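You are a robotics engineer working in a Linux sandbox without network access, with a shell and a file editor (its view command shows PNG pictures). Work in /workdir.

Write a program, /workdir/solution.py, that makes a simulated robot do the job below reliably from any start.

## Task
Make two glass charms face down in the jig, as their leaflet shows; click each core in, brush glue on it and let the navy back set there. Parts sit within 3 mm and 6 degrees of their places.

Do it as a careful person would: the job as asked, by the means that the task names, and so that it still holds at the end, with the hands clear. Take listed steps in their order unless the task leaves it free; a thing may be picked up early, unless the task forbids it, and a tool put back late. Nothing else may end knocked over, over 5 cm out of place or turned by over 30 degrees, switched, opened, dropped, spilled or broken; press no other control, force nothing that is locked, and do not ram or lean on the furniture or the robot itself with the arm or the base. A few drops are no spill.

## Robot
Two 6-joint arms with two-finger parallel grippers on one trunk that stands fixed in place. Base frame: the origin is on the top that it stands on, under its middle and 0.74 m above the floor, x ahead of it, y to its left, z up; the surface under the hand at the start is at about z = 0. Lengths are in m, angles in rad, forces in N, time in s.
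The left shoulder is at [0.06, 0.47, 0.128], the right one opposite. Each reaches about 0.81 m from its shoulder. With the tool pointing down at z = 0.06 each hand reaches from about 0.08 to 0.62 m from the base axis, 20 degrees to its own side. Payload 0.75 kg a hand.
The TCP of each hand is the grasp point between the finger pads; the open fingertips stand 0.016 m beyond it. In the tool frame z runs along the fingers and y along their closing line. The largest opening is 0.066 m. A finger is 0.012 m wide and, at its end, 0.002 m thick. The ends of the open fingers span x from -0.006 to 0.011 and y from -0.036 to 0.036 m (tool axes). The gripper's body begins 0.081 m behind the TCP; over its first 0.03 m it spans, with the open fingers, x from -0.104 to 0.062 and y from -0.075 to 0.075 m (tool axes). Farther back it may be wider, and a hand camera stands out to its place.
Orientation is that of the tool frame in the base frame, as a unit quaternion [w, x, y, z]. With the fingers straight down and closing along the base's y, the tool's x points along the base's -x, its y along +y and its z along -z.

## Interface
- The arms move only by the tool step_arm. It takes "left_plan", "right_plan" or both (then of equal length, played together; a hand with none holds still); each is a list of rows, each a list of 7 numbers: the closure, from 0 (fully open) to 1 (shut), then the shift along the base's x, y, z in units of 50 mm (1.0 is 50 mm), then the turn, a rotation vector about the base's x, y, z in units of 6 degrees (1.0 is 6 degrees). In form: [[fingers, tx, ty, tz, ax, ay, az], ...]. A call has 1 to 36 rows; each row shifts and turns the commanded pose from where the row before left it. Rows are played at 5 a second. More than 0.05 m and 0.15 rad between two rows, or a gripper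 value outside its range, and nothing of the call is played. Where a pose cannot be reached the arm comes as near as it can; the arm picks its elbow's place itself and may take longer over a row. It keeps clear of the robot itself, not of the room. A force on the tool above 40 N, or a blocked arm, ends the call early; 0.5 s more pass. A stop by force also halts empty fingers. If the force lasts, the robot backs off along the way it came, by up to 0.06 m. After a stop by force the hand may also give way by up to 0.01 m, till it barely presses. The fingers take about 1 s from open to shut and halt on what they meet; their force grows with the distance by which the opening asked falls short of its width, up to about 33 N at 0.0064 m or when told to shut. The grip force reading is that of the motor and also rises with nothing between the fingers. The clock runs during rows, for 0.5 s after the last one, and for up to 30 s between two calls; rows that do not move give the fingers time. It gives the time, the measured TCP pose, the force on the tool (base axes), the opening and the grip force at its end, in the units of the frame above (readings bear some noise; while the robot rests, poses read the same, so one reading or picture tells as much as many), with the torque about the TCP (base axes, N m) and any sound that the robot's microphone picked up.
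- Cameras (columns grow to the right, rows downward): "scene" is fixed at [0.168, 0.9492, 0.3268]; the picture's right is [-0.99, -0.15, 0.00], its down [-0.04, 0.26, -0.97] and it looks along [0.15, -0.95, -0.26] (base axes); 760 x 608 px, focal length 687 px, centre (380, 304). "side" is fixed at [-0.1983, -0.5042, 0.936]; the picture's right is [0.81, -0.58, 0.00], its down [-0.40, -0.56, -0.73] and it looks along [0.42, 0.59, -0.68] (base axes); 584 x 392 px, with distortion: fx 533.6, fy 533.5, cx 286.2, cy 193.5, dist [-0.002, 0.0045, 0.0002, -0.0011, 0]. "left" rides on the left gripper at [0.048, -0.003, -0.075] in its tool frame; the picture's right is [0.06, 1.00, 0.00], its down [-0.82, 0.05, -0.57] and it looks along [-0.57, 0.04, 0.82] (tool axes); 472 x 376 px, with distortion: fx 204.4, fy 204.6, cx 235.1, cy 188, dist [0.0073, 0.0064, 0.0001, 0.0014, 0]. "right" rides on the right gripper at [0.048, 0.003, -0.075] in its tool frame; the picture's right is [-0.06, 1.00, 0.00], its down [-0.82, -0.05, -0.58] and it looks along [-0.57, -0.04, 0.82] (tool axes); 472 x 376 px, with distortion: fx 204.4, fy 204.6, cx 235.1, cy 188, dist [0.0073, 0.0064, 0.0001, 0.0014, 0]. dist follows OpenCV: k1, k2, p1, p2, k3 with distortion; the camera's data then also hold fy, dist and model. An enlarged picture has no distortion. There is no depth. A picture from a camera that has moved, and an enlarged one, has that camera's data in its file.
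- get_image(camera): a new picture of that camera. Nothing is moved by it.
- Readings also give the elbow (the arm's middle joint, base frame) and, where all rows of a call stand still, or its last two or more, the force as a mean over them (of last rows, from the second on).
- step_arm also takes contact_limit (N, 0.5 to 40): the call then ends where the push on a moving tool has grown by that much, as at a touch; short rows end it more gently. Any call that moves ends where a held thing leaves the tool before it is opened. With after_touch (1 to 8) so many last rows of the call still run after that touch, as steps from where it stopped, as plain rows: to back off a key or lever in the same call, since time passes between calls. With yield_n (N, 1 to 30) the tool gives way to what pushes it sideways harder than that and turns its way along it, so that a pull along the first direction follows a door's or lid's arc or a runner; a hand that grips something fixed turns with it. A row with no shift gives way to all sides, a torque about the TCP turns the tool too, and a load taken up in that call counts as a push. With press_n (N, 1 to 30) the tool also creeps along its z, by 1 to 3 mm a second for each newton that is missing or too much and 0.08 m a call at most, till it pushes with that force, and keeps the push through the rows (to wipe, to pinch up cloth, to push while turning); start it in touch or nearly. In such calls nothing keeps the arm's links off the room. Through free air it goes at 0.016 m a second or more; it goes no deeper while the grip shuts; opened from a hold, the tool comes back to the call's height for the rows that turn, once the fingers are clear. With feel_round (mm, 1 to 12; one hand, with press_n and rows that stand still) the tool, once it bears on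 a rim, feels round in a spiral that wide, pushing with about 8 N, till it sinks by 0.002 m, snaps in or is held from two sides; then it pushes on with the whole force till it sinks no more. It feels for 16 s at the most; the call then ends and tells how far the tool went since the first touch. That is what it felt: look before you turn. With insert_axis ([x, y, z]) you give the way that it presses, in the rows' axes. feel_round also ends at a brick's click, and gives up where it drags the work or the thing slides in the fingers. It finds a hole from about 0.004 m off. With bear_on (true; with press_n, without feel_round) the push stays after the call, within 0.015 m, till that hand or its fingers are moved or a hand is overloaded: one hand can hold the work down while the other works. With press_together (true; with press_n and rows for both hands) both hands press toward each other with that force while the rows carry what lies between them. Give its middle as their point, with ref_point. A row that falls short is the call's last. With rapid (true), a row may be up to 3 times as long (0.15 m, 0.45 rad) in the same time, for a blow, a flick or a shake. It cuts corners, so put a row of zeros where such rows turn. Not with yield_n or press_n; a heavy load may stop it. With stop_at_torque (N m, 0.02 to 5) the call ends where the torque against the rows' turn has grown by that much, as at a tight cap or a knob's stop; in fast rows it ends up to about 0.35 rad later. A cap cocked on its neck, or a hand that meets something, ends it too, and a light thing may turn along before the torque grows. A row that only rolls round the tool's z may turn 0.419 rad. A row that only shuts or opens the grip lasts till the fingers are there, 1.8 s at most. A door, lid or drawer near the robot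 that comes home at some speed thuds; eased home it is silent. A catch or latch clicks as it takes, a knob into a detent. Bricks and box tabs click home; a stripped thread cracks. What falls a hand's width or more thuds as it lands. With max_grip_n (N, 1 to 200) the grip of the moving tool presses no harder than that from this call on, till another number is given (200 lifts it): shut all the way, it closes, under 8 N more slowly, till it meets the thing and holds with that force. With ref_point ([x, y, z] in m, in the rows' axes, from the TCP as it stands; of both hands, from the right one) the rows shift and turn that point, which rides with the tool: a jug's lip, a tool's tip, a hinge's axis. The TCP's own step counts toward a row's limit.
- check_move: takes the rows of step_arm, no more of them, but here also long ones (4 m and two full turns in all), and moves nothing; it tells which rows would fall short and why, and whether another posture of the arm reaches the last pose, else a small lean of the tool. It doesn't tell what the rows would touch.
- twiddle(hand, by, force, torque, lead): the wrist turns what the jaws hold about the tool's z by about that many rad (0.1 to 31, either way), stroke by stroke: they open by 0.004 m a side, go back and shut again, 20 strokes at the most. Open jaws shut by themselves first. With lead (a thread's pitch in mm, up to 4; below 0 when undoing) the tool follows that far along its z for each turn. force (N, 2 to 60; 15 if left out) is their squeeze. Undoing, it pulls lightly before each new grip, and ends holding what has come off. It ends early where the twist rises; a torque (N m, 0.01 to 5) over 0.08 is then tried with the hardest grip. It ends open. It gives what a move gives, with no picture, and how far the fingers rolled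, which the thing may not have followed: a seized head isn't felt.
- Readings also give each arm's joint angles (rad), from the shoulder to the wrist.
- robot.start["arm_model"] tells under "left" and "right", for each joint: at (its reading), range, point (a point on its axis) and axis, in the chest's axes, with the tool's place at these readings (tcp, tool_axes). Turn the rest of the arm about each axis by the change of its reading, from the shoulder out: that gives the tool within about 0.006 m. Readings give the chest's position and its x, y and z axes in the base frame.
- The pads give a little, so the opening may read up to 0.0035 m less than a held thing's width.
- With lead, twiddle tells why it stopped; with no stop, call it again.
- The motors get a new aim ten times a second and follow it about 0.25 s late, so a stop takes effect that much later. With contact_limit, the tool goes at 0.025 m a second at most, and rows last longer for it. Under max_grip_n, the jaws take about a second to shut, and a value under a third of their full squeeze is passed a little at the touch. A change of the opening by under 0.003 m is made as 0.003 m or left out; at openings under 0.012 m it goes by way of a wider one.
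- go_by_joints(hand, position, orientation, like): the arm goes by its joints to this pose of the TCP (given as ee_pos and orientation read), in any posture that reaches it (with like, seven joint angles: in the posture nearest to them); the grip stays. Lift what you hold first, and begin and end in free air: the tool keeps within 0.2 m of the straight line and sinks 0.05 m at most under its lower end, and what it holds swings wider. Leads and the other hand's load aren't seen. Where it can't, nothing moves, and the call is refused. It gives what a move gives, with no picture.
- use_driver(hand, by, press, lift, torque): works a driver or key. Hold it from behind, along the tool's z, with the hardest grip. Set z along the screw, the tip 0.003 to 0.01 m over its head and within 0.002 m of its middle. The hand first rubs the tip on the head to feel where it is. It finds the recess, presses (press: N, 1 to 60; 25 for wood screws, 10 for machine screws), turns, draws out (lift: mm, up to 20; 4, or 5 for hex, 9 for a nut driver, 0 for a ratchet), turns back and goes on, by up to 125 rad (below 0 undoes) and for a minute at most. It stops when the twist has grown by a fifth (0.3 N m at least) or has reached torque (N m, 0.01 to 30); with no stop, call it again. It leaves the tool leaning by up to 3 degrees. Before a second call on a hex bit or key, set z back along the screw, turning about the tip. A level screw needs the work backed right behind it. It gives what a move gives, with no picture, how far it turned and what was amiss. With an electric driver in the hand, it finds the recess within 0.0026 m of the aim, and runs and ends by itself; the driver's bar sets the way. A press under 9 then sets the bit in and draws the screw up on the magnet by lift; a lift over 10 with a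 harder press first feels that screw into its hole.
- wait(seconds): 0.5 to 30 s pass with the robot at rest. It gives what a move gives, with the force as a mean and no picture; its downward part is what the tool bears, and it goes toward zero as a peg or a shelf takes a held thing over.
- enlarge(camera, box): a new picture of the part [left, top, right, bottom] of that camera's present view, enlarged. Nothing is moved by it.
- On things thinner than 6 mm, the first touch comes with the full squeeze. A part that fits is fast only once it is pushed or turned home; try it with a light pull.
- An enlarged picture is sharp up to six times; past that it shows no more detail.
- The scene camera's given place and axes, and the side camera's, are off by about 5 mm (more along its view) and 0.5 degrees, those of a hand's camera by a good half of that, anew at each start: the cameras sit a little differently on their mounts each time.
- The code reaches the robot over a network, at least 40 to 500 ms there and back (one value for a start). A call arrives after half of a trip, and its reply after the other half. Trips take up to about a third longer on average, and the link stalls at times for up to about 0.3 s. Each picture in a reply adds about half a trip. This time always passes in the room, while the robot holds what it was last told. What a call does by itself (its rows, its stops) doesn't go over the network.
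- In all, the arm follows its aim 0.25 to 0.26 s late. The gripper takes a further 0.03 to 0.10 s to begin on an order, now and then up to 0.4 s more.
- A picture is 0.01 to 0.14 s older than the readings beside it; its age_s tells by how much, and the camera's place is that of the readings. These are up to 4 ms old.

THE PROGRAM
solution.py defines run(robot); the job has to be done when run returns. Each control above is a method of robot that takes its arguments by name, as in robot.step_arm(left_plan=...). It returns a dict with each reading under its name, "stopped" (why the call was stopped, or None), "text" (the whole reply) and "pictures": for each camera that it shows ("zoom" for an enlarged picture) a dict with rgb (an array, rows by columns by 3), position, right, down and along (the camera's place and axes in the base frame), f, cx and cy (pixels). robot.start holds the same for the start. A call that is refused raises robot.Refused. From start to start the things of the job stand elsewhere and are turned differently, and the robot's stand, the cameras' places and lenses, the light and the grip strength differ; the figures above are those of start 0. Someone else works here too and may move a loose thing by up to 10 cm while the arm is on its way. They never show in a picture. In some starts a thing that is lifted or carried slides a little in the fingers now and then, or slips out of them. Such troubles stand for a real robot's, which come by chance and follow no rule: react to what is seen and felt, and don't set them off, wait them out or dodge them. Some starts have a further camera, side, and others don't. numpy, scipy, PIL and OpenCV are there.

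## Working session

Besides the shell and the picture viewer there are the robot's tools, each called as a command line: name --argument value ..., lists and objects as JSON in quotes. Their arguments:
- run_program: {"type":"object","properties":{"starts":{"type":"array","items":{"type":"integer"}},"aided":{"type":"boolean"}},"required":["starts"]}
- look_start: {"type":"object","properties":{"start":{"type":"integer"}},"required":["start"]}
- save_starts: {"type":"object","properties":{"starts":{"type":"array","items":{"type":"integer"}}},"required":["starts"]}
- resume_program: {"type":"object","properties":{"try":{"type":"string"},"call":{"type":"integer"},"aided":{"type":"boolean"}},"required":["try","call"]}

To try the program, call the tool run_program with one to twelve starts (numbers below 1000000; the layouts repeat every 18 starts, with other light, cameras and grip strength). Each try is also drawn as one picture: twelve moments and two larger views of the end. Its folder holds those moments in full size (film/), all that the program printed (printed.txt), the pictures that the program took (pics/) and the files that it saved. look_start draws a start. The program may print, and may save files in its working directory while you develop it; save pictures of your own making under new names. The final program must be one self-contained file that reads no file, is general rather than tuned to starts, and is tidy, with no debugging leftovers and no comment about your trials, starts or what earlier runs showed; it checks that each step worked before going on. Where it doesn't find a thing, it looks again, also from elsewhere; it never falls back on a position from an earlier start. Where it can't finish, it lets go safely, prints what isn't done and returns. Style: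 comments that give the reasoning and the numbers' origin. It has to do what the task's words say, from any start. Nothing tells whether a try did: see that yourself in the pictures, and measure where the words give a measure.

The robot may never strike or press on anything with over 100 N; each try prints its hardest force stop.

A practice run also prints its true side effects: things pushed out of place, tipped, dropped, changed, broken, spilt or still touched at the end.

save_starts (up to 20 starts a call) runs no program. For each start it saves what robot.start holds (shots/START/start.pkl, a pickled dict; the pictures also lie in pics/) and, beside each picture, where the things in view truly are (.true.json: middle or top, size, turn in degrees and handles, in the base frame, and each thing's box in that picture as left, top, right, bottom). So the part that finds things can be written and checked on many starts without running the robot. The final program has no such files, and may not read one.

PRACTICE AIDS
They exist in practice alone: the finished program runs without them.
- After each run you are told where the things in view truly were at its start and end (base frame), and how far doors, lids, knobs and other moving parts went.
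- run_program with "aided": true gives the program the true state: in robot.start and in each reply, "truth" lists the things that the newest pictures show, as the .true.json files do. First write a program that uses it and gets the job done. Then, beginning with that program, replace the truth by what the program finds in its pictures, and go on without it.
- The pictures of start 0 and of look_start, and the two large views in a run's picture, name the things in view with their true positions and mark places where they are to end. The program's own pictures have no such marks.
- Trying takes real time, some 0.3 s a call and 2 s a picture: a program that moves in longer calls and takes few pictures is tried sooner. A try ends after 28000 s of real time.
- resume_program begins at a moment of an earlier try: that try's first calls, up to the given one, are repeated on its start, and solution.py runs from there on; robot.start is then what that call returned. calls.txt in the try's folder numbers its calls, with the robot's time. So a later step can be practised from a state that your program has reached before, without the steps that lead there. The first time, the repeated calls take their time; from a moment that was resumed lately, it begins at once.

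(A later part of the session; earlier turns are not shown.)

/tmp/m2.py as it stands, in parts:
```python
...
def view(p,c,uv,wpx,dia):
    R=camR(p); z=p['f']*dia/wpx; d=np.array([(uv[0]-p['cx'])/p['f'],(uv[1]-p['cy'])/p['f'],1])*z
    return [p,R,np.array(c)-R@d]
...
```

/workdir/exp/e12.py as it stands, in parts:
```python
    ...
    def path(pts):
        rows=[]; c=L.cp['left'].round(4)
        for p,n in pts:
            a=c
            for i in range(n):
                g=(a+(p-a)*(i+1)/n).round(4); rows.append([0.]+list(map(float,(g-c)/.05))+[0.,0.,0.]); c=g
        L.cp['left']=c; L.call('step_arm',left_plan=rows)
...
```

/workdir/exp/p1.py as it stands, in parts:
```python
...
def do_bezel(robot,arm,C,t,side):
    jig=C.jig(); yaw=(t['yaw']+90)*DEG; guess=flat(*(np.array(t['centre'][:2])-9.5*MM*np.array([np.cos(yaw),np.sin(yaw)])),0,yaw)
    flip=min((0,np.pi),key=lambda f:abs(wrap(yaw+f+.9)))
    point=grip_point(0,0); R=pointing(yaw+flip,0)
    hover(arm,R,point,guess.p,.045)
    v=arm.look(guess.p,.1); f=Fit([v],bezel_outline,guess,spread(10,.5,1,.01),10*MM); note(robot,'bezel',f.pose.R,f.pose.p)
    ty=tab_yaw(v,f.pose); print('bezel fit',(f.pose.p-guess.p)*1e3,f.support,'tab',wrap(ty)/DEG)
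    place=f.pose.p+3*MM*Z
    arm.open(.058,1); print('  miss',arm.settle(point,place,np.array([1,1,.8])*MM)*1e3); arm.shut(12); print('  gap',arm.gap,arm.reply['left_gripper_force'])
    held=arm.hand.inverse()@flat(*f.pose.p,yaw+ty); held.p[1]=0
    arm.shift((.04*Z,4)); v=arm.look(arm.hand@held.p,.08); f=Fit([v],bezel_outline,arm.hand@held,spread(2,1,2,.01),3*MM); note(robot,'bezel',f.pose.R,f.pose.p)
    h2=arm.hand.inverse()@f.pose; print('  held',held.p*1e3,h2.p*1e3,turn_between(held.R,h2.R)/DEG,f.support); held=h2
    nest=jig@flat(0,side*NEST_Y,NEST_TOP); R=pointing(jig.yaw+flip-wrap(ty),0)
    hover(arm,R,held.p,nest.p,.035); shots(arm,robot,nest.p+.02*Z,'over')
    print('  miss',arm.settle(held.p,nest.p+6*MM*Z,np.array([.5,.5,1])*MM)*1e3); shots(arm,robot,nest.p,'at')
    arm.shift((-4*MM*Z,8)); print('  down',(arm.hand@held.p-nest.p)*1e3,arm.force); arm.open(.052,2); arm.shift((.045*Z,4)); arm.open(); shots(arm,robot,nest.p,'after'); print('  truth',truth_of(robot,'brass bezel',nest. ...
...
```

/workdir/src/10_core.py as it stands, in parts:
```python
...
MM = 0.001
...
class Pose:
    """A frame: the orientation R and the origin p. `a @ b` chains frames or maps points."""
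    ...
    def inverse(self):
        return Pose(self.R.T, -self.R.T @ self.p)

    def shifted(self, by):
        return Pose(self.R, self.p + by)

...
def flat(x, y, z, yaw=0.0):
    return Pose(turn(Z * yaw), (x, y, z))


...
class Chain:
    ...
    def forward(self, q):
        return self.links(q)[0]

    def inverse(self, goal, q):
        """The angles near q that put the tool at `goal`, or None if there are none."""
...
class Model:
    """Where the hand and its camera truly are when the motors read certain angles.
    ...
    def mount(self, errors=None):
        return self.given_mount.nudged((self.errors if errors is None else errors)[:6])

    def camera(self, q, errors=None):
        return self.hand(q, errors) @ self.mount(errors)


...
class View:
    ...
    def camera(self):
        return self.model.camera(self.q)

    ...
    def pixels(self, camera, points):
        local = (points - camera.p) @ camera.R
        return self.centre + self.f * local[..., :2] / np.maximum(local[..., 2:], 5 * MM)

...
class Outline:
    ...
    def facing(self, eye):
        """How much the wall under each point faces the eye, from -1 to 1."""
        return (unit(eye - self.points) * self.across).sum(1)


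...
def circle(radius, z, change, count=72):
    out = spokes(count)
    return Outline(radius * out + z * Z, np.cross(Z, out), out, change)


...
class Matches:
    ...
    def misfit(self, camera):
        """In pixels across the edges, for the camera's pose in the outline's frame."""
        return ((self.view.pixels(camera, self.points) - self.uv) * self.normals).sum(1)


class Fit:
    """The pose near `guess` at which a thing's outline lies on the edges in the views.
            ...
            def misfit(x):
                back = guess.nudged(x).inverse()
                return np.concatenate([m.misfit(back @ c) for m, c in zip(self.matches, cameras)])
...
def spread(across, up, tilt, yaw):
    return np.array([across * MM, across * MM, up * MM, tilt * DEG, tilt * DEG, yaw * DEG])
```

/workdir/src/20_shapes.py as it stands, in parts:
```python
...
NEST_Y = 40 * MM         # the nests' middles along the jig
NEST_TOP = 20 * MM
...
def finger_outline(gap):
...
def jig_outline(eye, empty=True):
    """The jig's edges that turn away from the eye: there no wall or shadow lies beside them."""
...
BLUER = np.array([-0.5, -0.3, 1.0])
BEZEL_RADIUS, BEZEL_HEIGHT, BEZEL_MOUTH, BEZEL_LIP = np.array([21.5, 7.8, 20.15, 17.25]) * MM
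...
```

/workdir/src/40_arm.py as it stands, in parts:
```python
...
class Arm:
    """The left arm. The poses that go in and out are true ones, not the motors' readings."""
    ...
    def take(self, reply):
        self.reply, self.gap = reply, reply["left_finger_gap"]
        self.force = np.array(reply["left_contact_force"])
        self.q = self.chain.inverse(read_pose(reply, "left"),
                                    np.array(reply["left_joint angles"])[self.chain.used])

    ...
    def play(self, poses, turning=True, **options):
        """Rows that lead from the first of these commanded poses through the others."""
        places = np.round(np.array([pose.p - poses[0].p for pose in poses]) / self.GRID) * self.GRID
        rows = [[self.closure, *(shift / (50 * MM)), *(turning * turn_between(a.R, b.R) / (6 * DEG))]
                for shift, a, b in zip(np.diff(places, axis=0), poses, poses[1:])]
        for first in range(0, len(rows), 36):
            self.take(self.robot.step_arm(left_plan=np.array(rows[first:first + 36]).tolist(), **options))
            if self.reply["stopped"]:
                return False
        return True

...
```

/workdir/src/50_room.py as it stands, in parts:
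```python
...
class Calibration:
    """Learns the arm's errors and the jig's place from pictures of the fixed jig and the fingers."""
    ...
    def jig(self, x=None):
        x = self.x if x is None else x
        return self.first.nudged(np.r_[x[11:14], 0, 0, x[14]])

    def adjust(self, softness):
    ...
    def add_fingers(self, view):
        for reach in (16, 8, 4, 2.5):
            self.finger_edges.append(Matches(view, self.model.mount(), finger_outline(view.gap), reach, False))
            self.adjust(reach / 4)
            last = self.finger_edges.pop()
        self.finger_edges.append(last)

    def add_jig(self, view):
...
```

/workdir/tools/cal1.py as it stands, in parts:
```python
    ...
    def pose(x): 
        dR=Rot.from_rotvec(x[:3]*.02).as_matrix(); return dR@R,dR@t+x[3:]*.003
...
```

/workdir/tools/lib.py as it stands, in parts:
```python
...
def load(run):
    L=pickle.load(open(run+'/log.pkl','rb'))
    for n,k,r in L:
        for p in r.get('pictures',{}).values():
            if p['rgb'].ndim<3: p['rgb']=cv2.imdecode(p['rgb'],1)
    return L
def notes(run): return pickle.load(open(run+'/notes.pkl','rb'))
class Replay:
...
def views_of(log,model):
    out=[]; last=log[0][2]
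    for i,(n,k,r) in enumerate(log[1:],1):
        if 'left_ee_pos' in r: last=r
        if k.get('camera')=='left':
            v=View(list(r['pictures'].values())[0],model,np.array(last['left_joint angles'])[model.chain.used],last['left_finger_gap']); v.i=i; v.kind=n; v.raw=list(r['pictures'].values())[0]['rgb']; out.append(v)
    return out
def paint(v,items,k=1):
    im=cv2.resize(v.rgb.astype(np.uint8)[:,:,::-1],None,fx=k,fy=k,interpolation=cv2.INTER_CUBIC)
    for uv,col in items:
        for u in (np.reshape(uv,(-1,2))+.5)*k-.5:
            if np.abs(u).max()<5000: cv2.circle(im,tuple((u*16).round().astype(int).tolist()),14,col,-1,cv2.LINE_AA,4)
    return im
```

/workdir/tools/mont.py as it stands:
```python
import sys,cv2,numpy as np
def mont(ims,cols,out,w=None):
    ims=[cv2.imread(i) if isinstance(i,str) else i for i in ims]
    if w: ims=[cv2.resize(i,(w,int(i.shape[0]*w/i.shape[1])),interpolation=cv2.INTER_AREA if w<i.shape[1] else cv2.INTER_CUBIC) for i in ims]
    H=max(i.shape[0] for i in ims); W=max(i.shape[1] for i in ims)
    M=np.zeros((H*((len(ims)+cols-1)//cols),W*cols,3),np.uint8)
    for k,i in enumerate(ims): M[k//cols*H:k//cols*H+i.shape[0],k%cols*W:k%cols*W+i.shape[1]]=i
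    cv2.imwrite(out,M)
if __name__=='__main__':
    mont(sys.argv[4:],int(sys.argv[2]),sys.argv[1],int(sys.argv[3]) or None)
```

View /workdir/view/b.png

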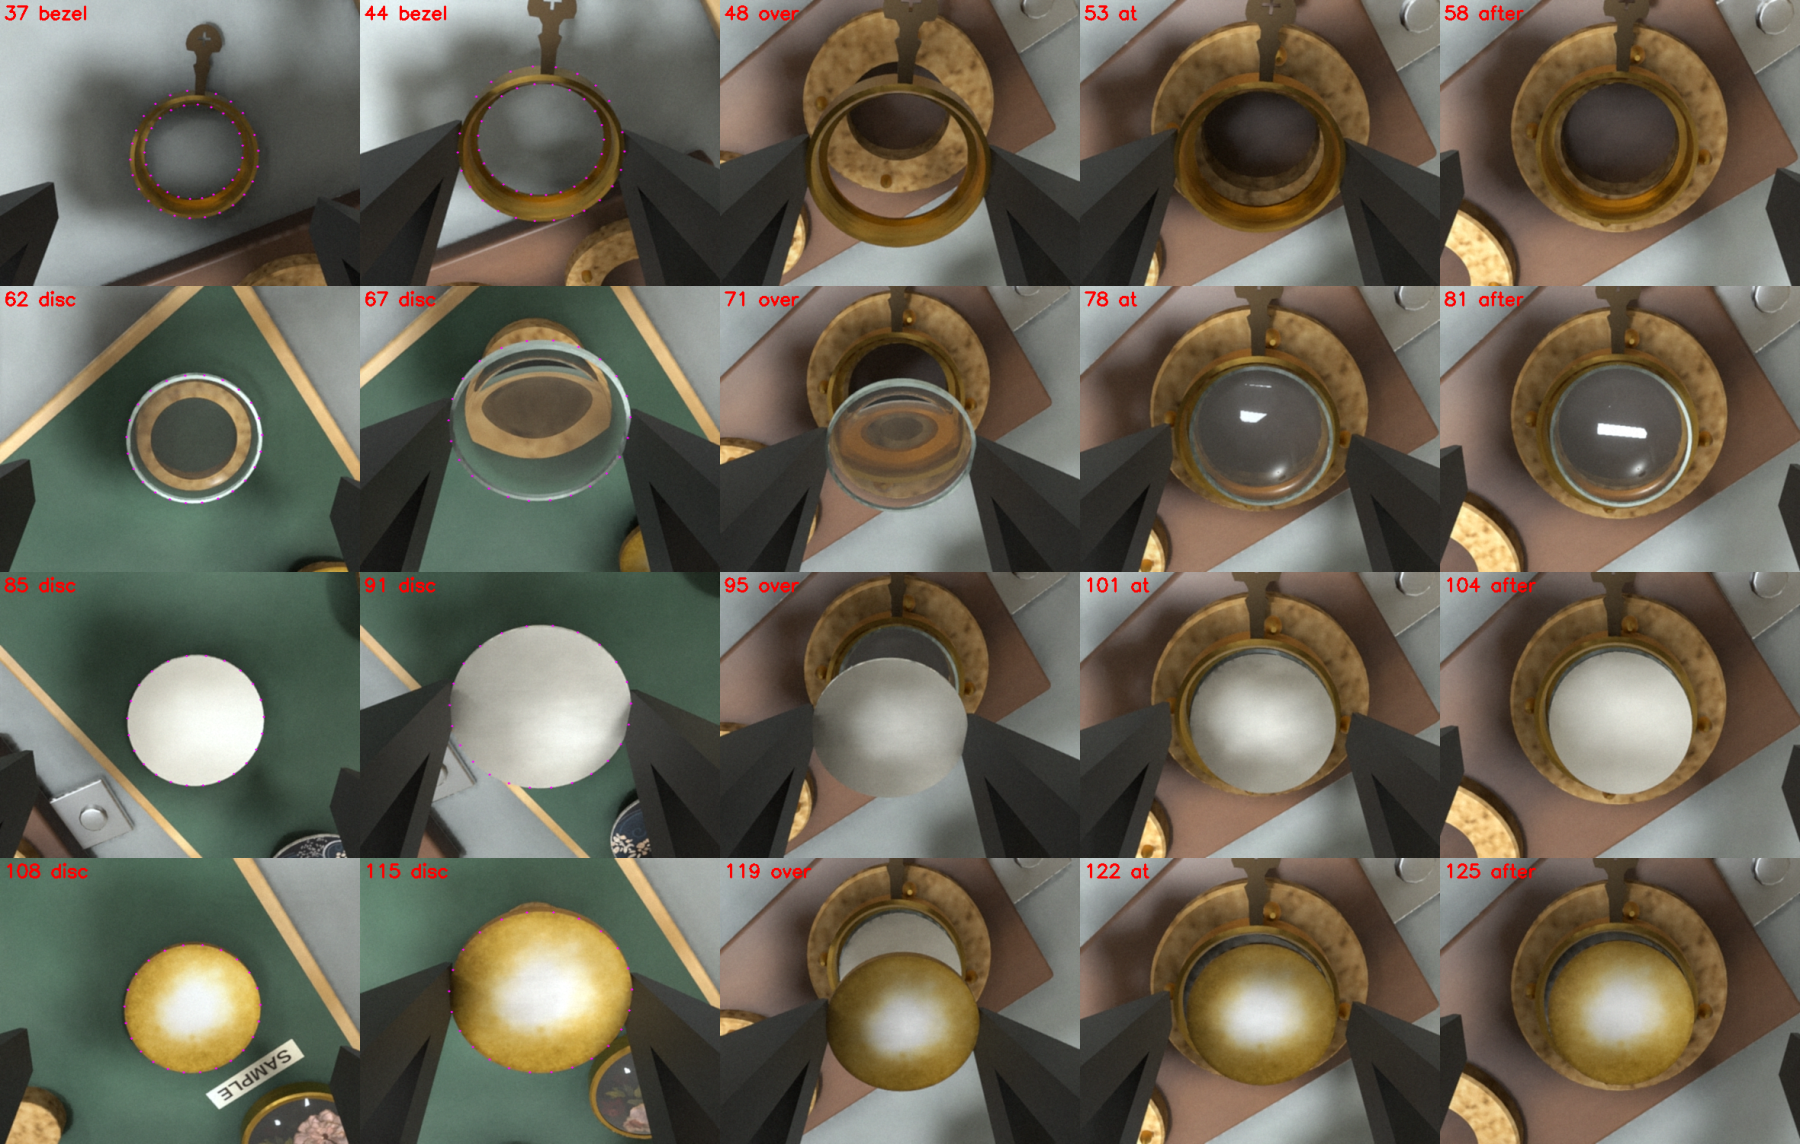

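View /workdir/view/a.png

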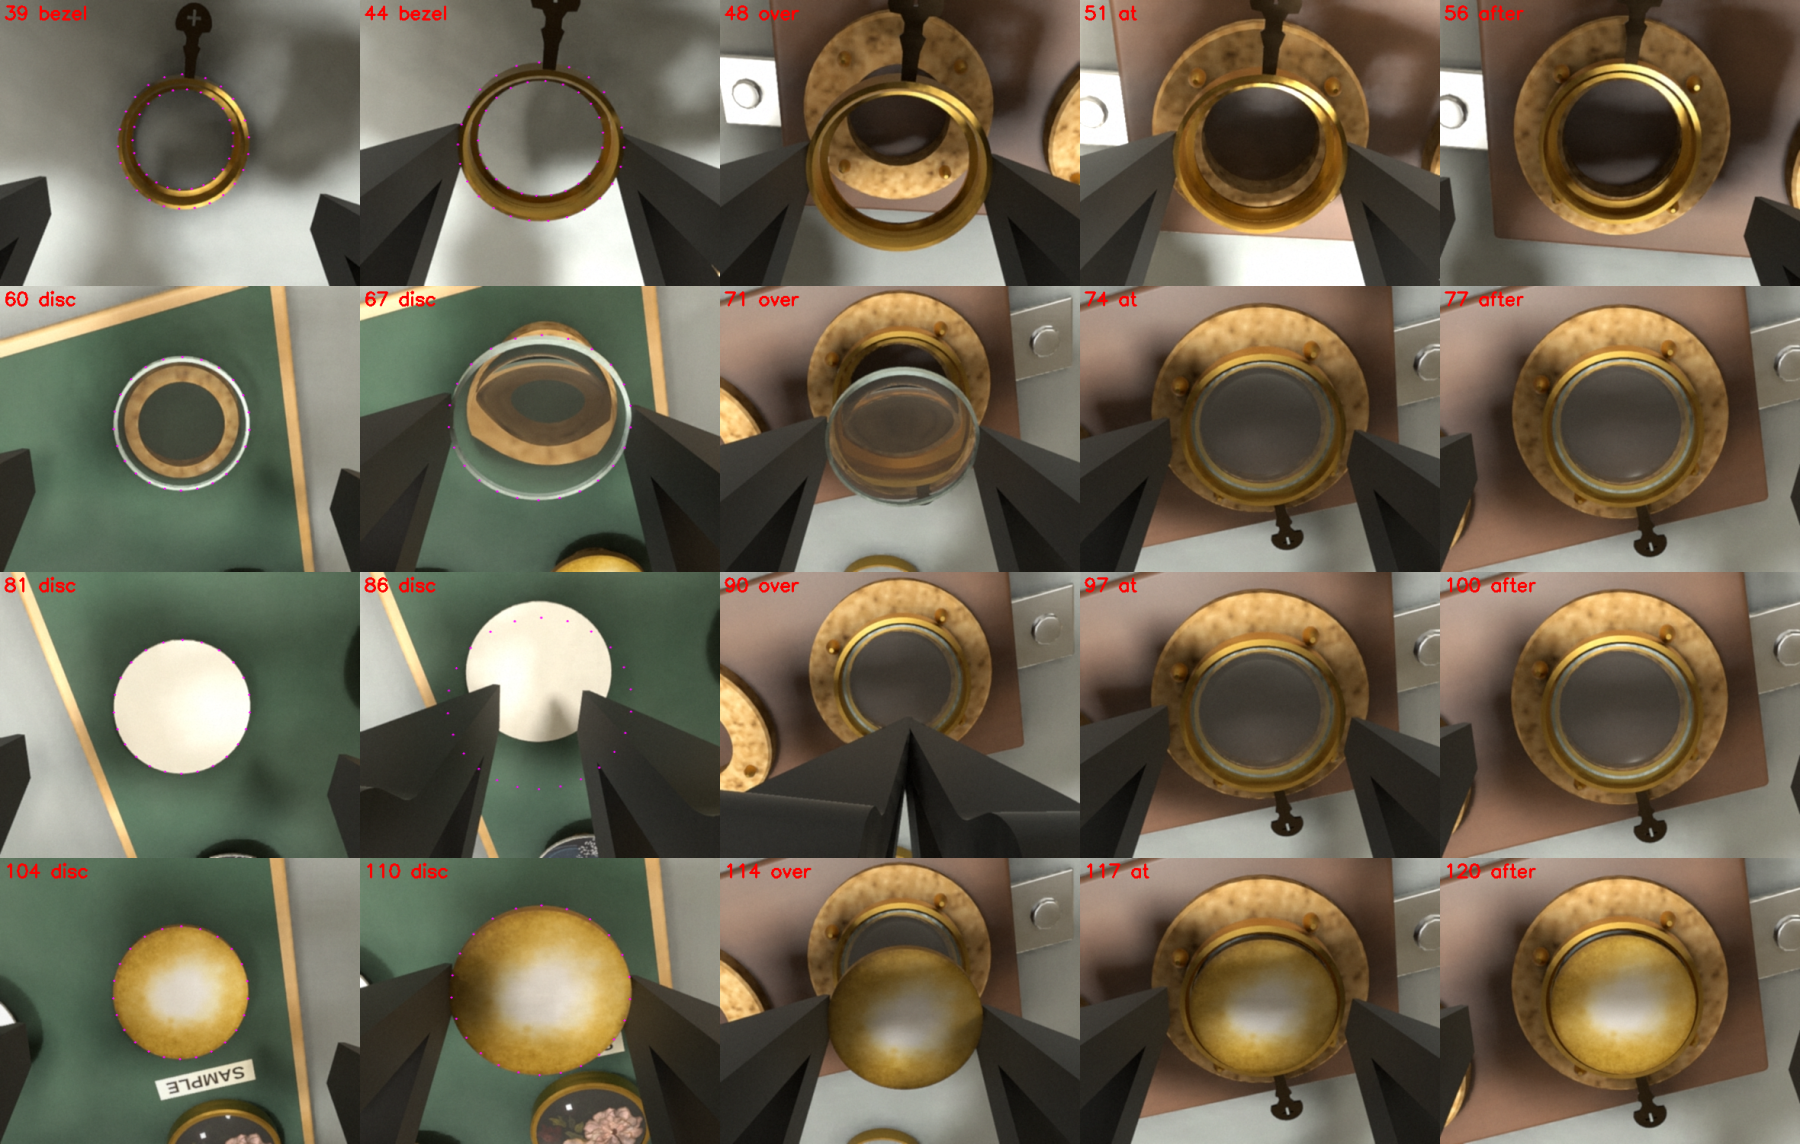

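```bash
cd /workdir && cat > tools/t4.py <<'E'
from lib import *
for run in sys.argv[1:]:
    log=load('runs/'+run); N=notes('runs/'+run); A=Arm(Replay(log)); M=A.model; V=views_of(log,M); D={v.i:v for v in V}
    C=Calibration(A,V[:2]); first=[n for n in N if n[0]!='cal'][0][0]
    Zs=[v for v in V[6:] if v.i<first]; ims=[]
    for v in Zs[:-1]:
        f=C.add_jig(v); print(v.i,round(f.support,2),v.q.round(2),end=' | '); ims.append(paint(v,[(v.pixels(v.camera,f.pose@jig_outline(f.pose.inverse()@v.camera.p).points),(255,0,255))]))
    C.add_fingers(Zs[-1]); v=Zs[-1]; ims.append(paint(v,[(v.pixels(M.mount(),finger_outline(v.gap).points),(255,0,255))])); print(C.adjust(.4),C.x*1e3)
    print([np.median(np.abs(m.misfit(C.jig().inverse()@m.view.camera))).round(2) for m in C.jig_edges])
    mont(ims,4,f'view/{run[-1]}.png',400)
    for n in N:
        if n[1] in('over','after','at') if n[0]!='cal' else 0:
            v=D[n[0]]; f=Fit([v],lambda e:jig_outline(e,False),C.jig(),spread(3,3,.01,.01),3*MM); print(n[0],n[1],(f.pose.p-C.jig().p)*1e3,round(f.support,2))
E
python tools/t4.py 016_start9 016_start13
```

```text
14 0.92 [0.94 0.17 1.74 0.2  1.42 0.9 ] | 16 0.33 [ 1.01 -0.22  2.23 -0.02  0.98  0.32] | 18 0.97 [ 0.97  0.19  1.67 -0.16  1.58 -0.59] | 20 0.48 [ 0.68  0.19  1.75  0.09  1.26 -1.8 ] | 22 0.97 [ 0.99  0.08  1.84 -0.34  1.13 -1.86] | 24 0.99 [ 0.68 -0.05  2.06  0.14  1.09 -1.14] | 26 1.0 [0.92 0.34 1.46 0.04 1.8  0.12] | 28 0.3 [ 1.24  0.07  1.96 -0.18  1.14  1.39] | 30 1.0 [0.84 0.1  1.78 0.36 1.24 1.6 ] | 32 0.94 [ 1.04  0.42  1.39 -0.04  1.43  2.61] | 0.08648211344785399 [  5.05  -2.27   0.46  -5.77  -2.56  -1.59  -3.55   2.67  -8.59 -25.47  18.94   2.75  -7.81   0.74   0.16]
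[np.float64(0.22), np.float64(0.41), np.float64(0.33), np.float64(0.2), np.float64(0.16), np.float64(0.21), np.float64(0.34)]
48 over [-0.6   0.48  0.44] 0.81
53 at [-0.46  0.44  0.35] 0.61
58 after [-0.68  0.27  0.36] 0.97
71 over [-0.52  0.36  0.42] 0.67
78 at [-0.63  0.38  0.18] 0.85
81 after [-0.66  0.24  0.36] 0.99
95 over [-0.53  0.27  0.47] 0.62
101 at [-0.74  0.55  0.32] 0.78
104 after [-0.72  0.64  0.69] 0.87
119 over [-0.56  0.53  0.39] 0.64
122 at [-0.85  0.33  0.23] 0.71
125 after [-0.78  0.46  0.54] 0.98
15 1.0 [0.94 0.16 1.74 0.2  1.43 0.9 ] | 17 0.97 [ 1.04 -0.22  2.23 -0.03  0.98  0.36] | 19 0.96 [ 0.99  0.2   1.65 -0.16  1.59 -0.55] | 21 0.38 [ 0.68  0.19  1.76  0.09  1.25 -1.77] | 23 0.96 [ 1.01  0.08  1.82 -0.34  1.14 -1.81] | 25 0.98 [ 0.68 -0.08  2.08  0.13  1.08 -1.11] | 27 1.0 [0.94 0.3  1.51 0.04 1.77 0.19] | 29 0.39 [ 1.26  0.06  1.95 -0.19  1.14  1.46] | 31 1.0 [0.87 0.1  1.78 0.34 1.22 1.67] | 33 0.95 [ 1.06  0.42  1.38 -0.05  1.42  2.67] | 0.09807738046134029 [ -0.64  -2.17   0.25  -4.79  -2.05  -8.21   5.95   6.21   3.44 -19.83 -37.53   3.92  -6.42  -1.14  -5.67]
[np.float64(0.39), np.float64(0.33), np.float64(0.35), np.float64(0.34), np.float64(0.18), np.float64(0.26), np.float64(0.28), np.float64(0.32)]
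48 over [-0.57 -0.3  -0.19] 0.69
51 at [-0.6  -0.57 -0.16] 0.57
56 after [-0.6  -0.46 -0.24] 0.81
71 over [-1.11  0.42 -1.51] 0.62
74 at [-0.33 -0.21  0.02] 0.86
77 after [-0.21  0.03 -0.16] 0.81
90 over [-0.23 -0.12  0.11] 0.93
97 at [-0.52  0.01 -0.08] 0.83
100 after [-0.37 -0.02 -0.02] 0.81
114 over [ 0.   -0.07  0.12] 0.52
117 at [-0.43  0.02 -0.07] 0.82
120 after [-0.25 -0.16 -0.14] 0.82
```

View /workdir/view/9.png

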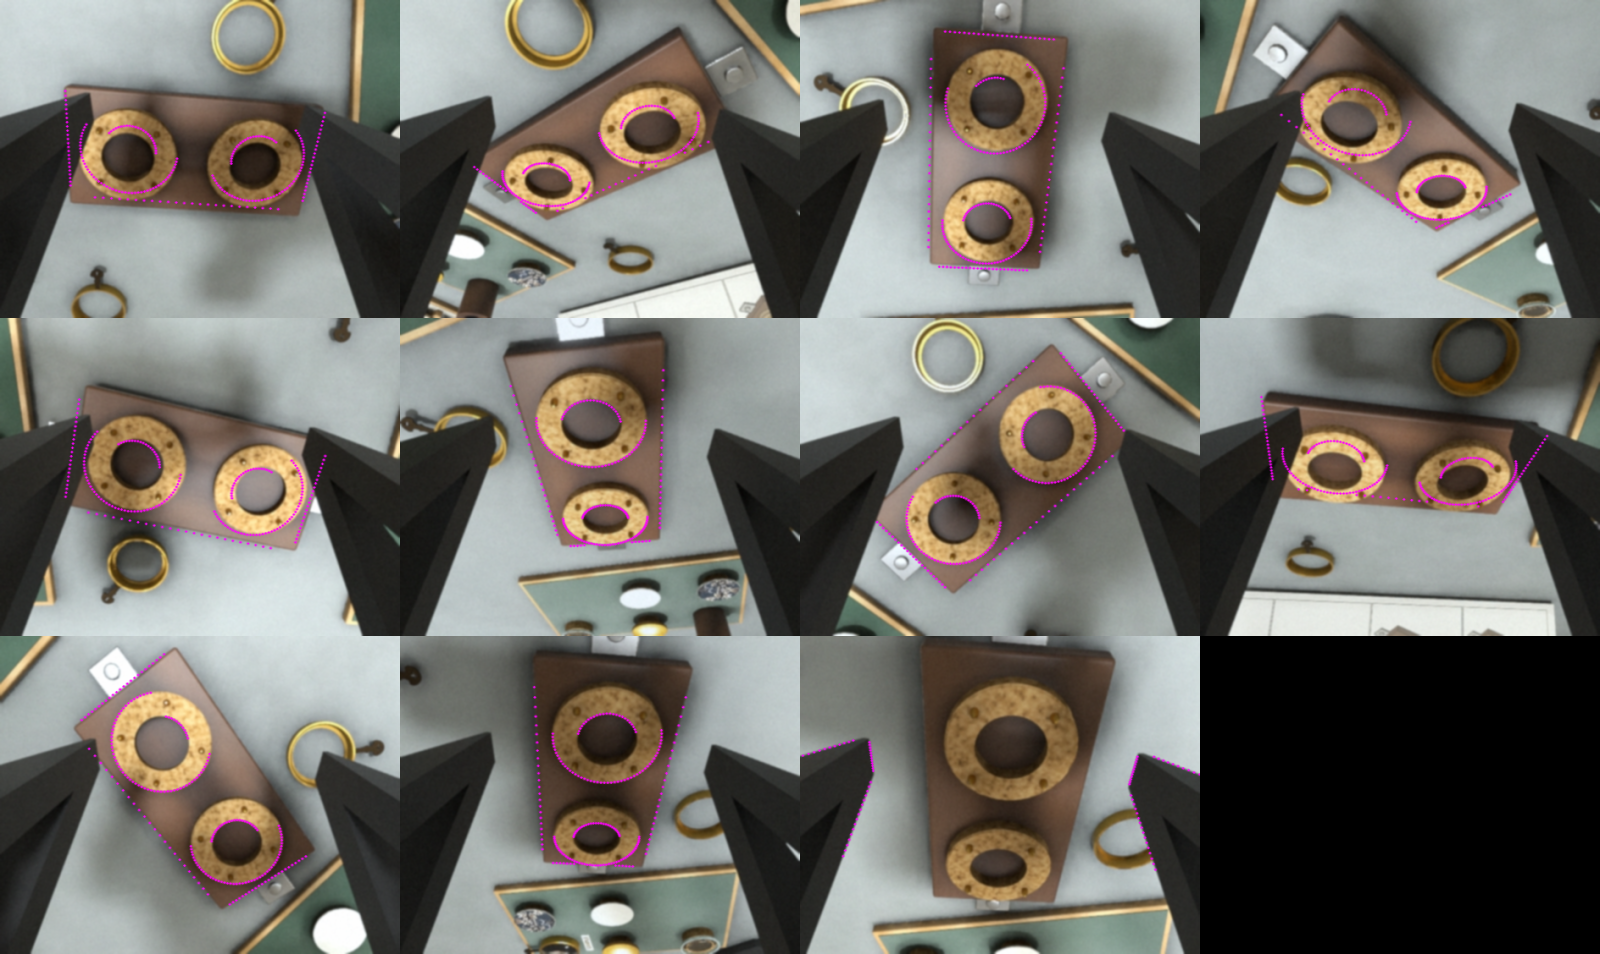

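```bash
cd /workdir && cat > tools/calls.py <<'E'
from lib import *
log=load('runs/'+sys.argv[1]); a,b=map(int,sys.argv[2:4])
for i in range(a,min(b+1,len(log))):
    n,k,r=log[i]
    if 'left_ee_pos' in r:
        P=np.array(k.get('left_plan',[[0]*7])); print(i,n,'rows',len(P),'cl %.2f'%P[-1,0],'d',P[:,1:4].sum(0)*50,{a:b for a,b in k.items() if 'plan' not in a},'t',r['time'],np.array(r['left_ee_pos'])*1e3,'F',r['left_contact_force'],r['left_finger_gap'],r['left_gripper_force'],r['stopped'] or '',r.get('sound',''))
        if len(sys.argv)>4: print('    ',r['text'][:int(sys.argv[4])].replace('\n',' | '))
    else: print(i,n)
E
python tools/calls.py 016_start13 82 88; python tools/calls.py 016_start13 85 85 900; python - <<'E'
import sys; sys.path.insert(0,'tools')
from lib import *
log=load('runs/016_start13'); print(list(log[85][2])); print([t for t in log[86][2]['truth'] if t['name']=='picture disc'])
E
```

```text
82 step_arm rows 1 cl 0.21 d [0. 0. 0.] {} t 163.2 [308.9 363.8  71.9] F [0.4, -0.5, 3.0] 0.051 0.0  
83 step_arm rows 17 cl 0.21 d [  1.3  -0.1 -37.4] {} t 167.4 [310.8 363.6  34.5] F [1.7, -0.7, 5.3] 0.051 0.1  
84 step_arm rows 1 cl 1.00 d [0. 0. 0.] {'max_grip_n': 4} t 169.1 [310.6 363.9  33.8] F [0.1, 0.4, 3.4] 0.0373 4.3  
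85 step_arm rows 4 cl 1.00 d [ 0.  0. 40.] {} t 171.1 [304.8 366.5  62. ] F [-1.6, -0.4, 0.1] 0.0202 0.1 stopped in row 4 (left hand): the held thing left the tool; the commanded pose is now the measured one 
86 enlarge
87 step_arm rows 12 cl 1.00 d [ -15.6 -166.5   23. ] {} t 174.6 [291.4 198.6  89.1] F [2.3, -2.5, 5.9] 0.0 4.3  
88 step_arm rows 1 cl 1.00 d [-2.2  1.4 -4.1] {} t 175.5 [289.1 199.9  84.6] F [1.2, -1.9, 6.2] 0.0 3.5  
85 step_arm rows 4 cl 1.00 d [ 0.  0. 40.] {} t 171.1 [304.8 366.5  62. ] F [-1.6, -0.4, 0.1] 0.0202 0.1 stopped in row 4 (left hand): the held thing left the tool; the commanded pose is now the measured one 
     time: 171.1 | left_ee_pos: [0.3048, 0.3665, 0.062] | left_orientation: [-0.02, 0.23, 0.973, 0.003] | left_contact_force: [-1.6, -0.4, 0.1] | left_ft_torque: [0.04, -0.06, -0.02] | left_finger_gap: 0.0202 | left_gripper_force: 0.1 | left_joint angles: [0.4, -0.105, 0.0, 2.283, 0.0, 1.005, -0.066] | left_elbow: [0.086, 0.4588, 0.4329] | right_ee_pos: [0.3299, -0.4027, 0.2689] | right_orientation: [-0.006, -0.001, 1.0, 0.005] | right_contact_force: [0.6, -1.4, 0.4] | right_ft_torque: [0.01, 0.0, -0.02] | right_finger_gap: 0.066 | right_gripper_force: 0.1 | right_joint angles: [0.236, -0.255, 0.0, 1.709, 0.014, 1.698, 0.234] | right_elbow: [0.0431, -0.4738, 0.4329] | left joints allow a turn about the tool's z of: [2.967, -2.967] | chest position: [0.0001, 0.0001, 0.128] | chest axes: [[1.0, 0.0, 0.0], [0.0, 1.0, 0.0], [0.0, 0.0, 1.0]] | stopped in row 4 (left hand): the held thing left the tool; the commanded pose is now the meas
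['stopped', 'text', 'time', 'left_ee_pos', 'left_orientation', 'left_contact_force', 'left_ft_torque', 'left_finger_gap', 'left_gripper_force', 'left_joint angles', 'left_elbow', 'right_ee_pos', 'right_orientation', 'right_contact_force', 'right_ft_torque', 'right_finger_gap', 'right_gripper_force', 'right_joint angles', 'right_elbow', "left joints allow a turn about the tool's z of", 'chest position', 'chest axes', 'stopped in row 4 (left hand)', 'truth', 'pictures']
[{'name': 'picture disc', 'centre': [0.304, 0.366, 0.019], 'size': [0.038, 0.038, 0.001], 'yaw': -91.0, 'tilt': 0, 'foot_top_z': [0.018, 0.019]}, {'name': 'picture disc', 'centre': [0.206, -0.001, 0.019], 'size': [0.038, 0.038, 0.001], 'yaw': -90.0, 'tilt': 0, 'foot_top_z': [0.018, 0.019]}]
```

```bash
cd /workdir && cat > tools/t5.py <<'E'
from lib import *
for run in sys.argv[1:]:
    log=load('runs/'+run); A=Arm(Replay(log)); ch=A.chain; last=log[0][2]
    for i,(n,k,r) in enumerate(log[1:],1):
        if n!='step_arm' or 'left_plan' not in k: continue
        P=np.array(k['left_plan']); d=P[:,1:4].sum(0)*.05
        if np.abs(P[:,4:]).max()==0 and d[2]>.03 and abs(d[0])<1e-6 and not r['stopped']:
            A.take(last); q0=A.q; T=ch.forward(q0); q1=ch.inverse(T.shifted(d),q0); A.take(r)
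            print(run,i,'q',q0.round(1),'asked',(q1-q0)*1e3,'lost',(q1-A.q)*1e3,(T.p+d-ch.forward(A.q).p)*1e3)
        last=r
E
python tools/t5.py 016_start9 016_start13
```

```text
016_start9 43 q [1.1 0.1 2.2 0.  0.9 0.5] asked [  0.   -86.23 -50.64  -1.37 136.85   2.33] lost [ -0.15 -25.19 -12.36  -2.6    5.01   3.98] [ 3.1 -4.6 10.9]
016_start9 56 q [0.9 0.2 2.  0.  1.  0.2] asked [  0.   -77.11 -67.68  -1.23 144.78   2.49] lost [  2.11 -36.76 -16.07   7.36  12.15  -6.57] [ 1.6 -5.1 17.1]
016_start9 66 q [ 0.8 -0.4  2.7  0.   0.9  0.3] asked [   0.   -113.35  -83.98   -1.02  197.33    1.87] lost [ -5.73 -17.06 -17.77   0.5    8.76  -5.33] [ 4.4 -3.3  7.3]
016_start9 79 q [0.9 0.2 2.  0.  1.  0.1] asked [  0.   -75.16 -69.11  -0.62 144.27   1.32] lost [ -0.63 -26.29 -17.76  -2.    10.98  -1.41] [ 3.7 -3.4 13.9]
016_start9 90 q [ 0.7 -0.   2.3  0.   0.9  0.2] asked [  0.   -91.54 -63.25  -1.06 154.77   1.83] lost [  0.49 -26.02  -8.93  -2.38   0.78   2.43] [ 3.8 -2.7  9. ]
016_start9 102 q [0.9 0.2 2.  0.  1.  0.1] asked [  0.   -75.54 -69.15  -0.55 144.68   1.17] lost [ -0.72 -22.87 -15.09  -1.92   4.86   0.99] [ 3.8 -3.5 11.9]
016_start9 114 q [ 0.5 -0.2  2.5  0.   0.9 -0.1] asked [   0.   -103.15  -71.54   -1.32  174.69    2.29] lost [ -3.26 -26.31  -8.81   1.96   6.05  -1.68] [ 3.3 -1.3  7.8]
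016_start9 123 q [0.9 0.2 2.  0.  1.  0.1] asked [  0.   -75.49 -69.33  -0.71 144.81   1.49] lost [ -0.21 -32.03 -11.04  -2.04   5.5    1.62] [ 3.  -2.8 14.1]
016_start13 43 q [ 1.4  0.2  2.   0.   0.9 -1. ] asked [ -0.   -77.72 -51.34  -0.14 129.06   0.24] lost [  0.34 -27.14 -15.12   0.51   7.74  -4.34] [ 1.  -5.8 13.2]
016_start13 54 q [ 0.9  0.2  2.   0.   1.  -2.2] asked [ -0.   -77.85 -68.72  -0.47 146.57   0.93] lost [ -1.17 -32.88 -17.12   4.86  12.56 -11.32] [ 2.8 -4.1 15.9]
016_start13 66 q [ 0.1 -0.3  2.6 -0.   0.9 -0.3] asked [   0.   -109.15  -79.54    0.57  188.69   -0.99] lost [  0.41 -18.26 -18.01  -1.45   7.99   1.54] [ 5.8 -0.6  7.9]
016_start13 75 q [ 0.9  0.2  2.  -0.   1.   0.6] asked [  0.   -74.56 -70.74   0.54 145.3   -1.11] lost [  1.16 -27.85 -21.13  -4.    14.76   0.8 ] [ 3.7 -3.9 15.4]
016_start13 98 q [0.9 0.2 2.  0.  1.  0.6] asked [ -0.   -74.58 -70.76  -0.14 145.33   0.27] lost [  1.08 -28.81 -17.62   1.27   8.24   0.54] [ 3.1 -4.6 14.8]
016_start13 109 q [ 0.1 -0.1  2.4 -0.   0.9 -0.3] asked [  0.   -92.48 -63.99   0.11 156.46  -0.18] lost [  0.14 -27.41 -13.42  -0.93   4.59   1.11] [ 5.6 -0.7 10.5]
016_start13 118 q [ 0.9  0.2  2.  -0.   1.   0.6] asked [  0.   -75.1  -70.78   0.51 145.88  -1.03] lost [ -0.8  -32.66 -12.73   1.24   1.54  -1.5 ] [ 3.5 -4.1 14.8]
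```

```bash
cd /workdir && cat > tools/t6.py <<'E'
from lib import *
def seat(eye):
    top, foot = circle(BEZEL_RADIUS, BEZEL_HEIGHT, BLUER), circle(BEZEL_RADIUS, 0, BLUER)
    return top[top.facing(eye) < 0] + foot[foot.facing(eye) > 0]
ims=[]
for run in sys.argv[1:]:
    log=load('runs/'+run); N=notes('runs/'+run); M=Model(log[0][2]); c=N[0]; M.errors=c[1][:11]; J=Pose(c[2],c[3]); D={v.i:v for v in views_of(log,M)}
    for n in N[1:]:
        if n[1] in('after',) or n[0]==90:
            v=D[n[0]]; f=Fit([v],lambda e:jig_outline(e,False),J,spread(1,1,.01,.01),2*MM); nest=f.pose@flat(0,NEST_Y,NEST_TOP)
            b=Fit([v],seat,nest,spread(1,.01,.01,.01),1.5*MM); m=b.matches[0]; r=m.misfit(b.pose.inverse()@v.camera)
            print(n[0],n[1],(nest.inverse()@b.pose.p)*1e3,round(b.support,2),'top res',np.median(r[m.points[:,2]>.004]).round(2),'foot',np.median(r[m.points[:,2]<.004]).round(2))
            if len(ims)<2 or run[-1]=='3' and len(ims)<4:
                v.rgb=v.raw; im=paint(v,[(m.uv,(255,0,255))],2); ims.append(im[20:620,140:800])
mont(ims,2,'view/a.png')
E
python tools/t6.py 016_start9 016_start13
```

```text
58 after [-0.2  -0.73 -0.  ] 0.71 top res 0.22 foot 0.41
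81 after [-0.16 -0.38 -0.  ] 0.47 top res 0.14 foot 0.24
104 after [-0.97  0.08 -0.  ] 0.39 top res 0.18 foot -0.0
125 after [-0.74 -0.08 -0.  ] 0.44 top res 0.08 foot 0.14
56 after [0.18 0.83 0.  ] 0.51 top res 0.02 foot 1.87
77 after [ 0.32  0.63 -0.  ] 0.62 top res -0.01 foot 0.06
90 over [ 0.17  0.64 -0.  ] 0.65 top res 0.1 foot 0.05
100 after [ 0.35  0.64 -0.  ] 0.61 top res 0.02 foot 0.06
120 after [0.38 0.41 0.  ] 0.58 top res -0.18 foot 0.04
```

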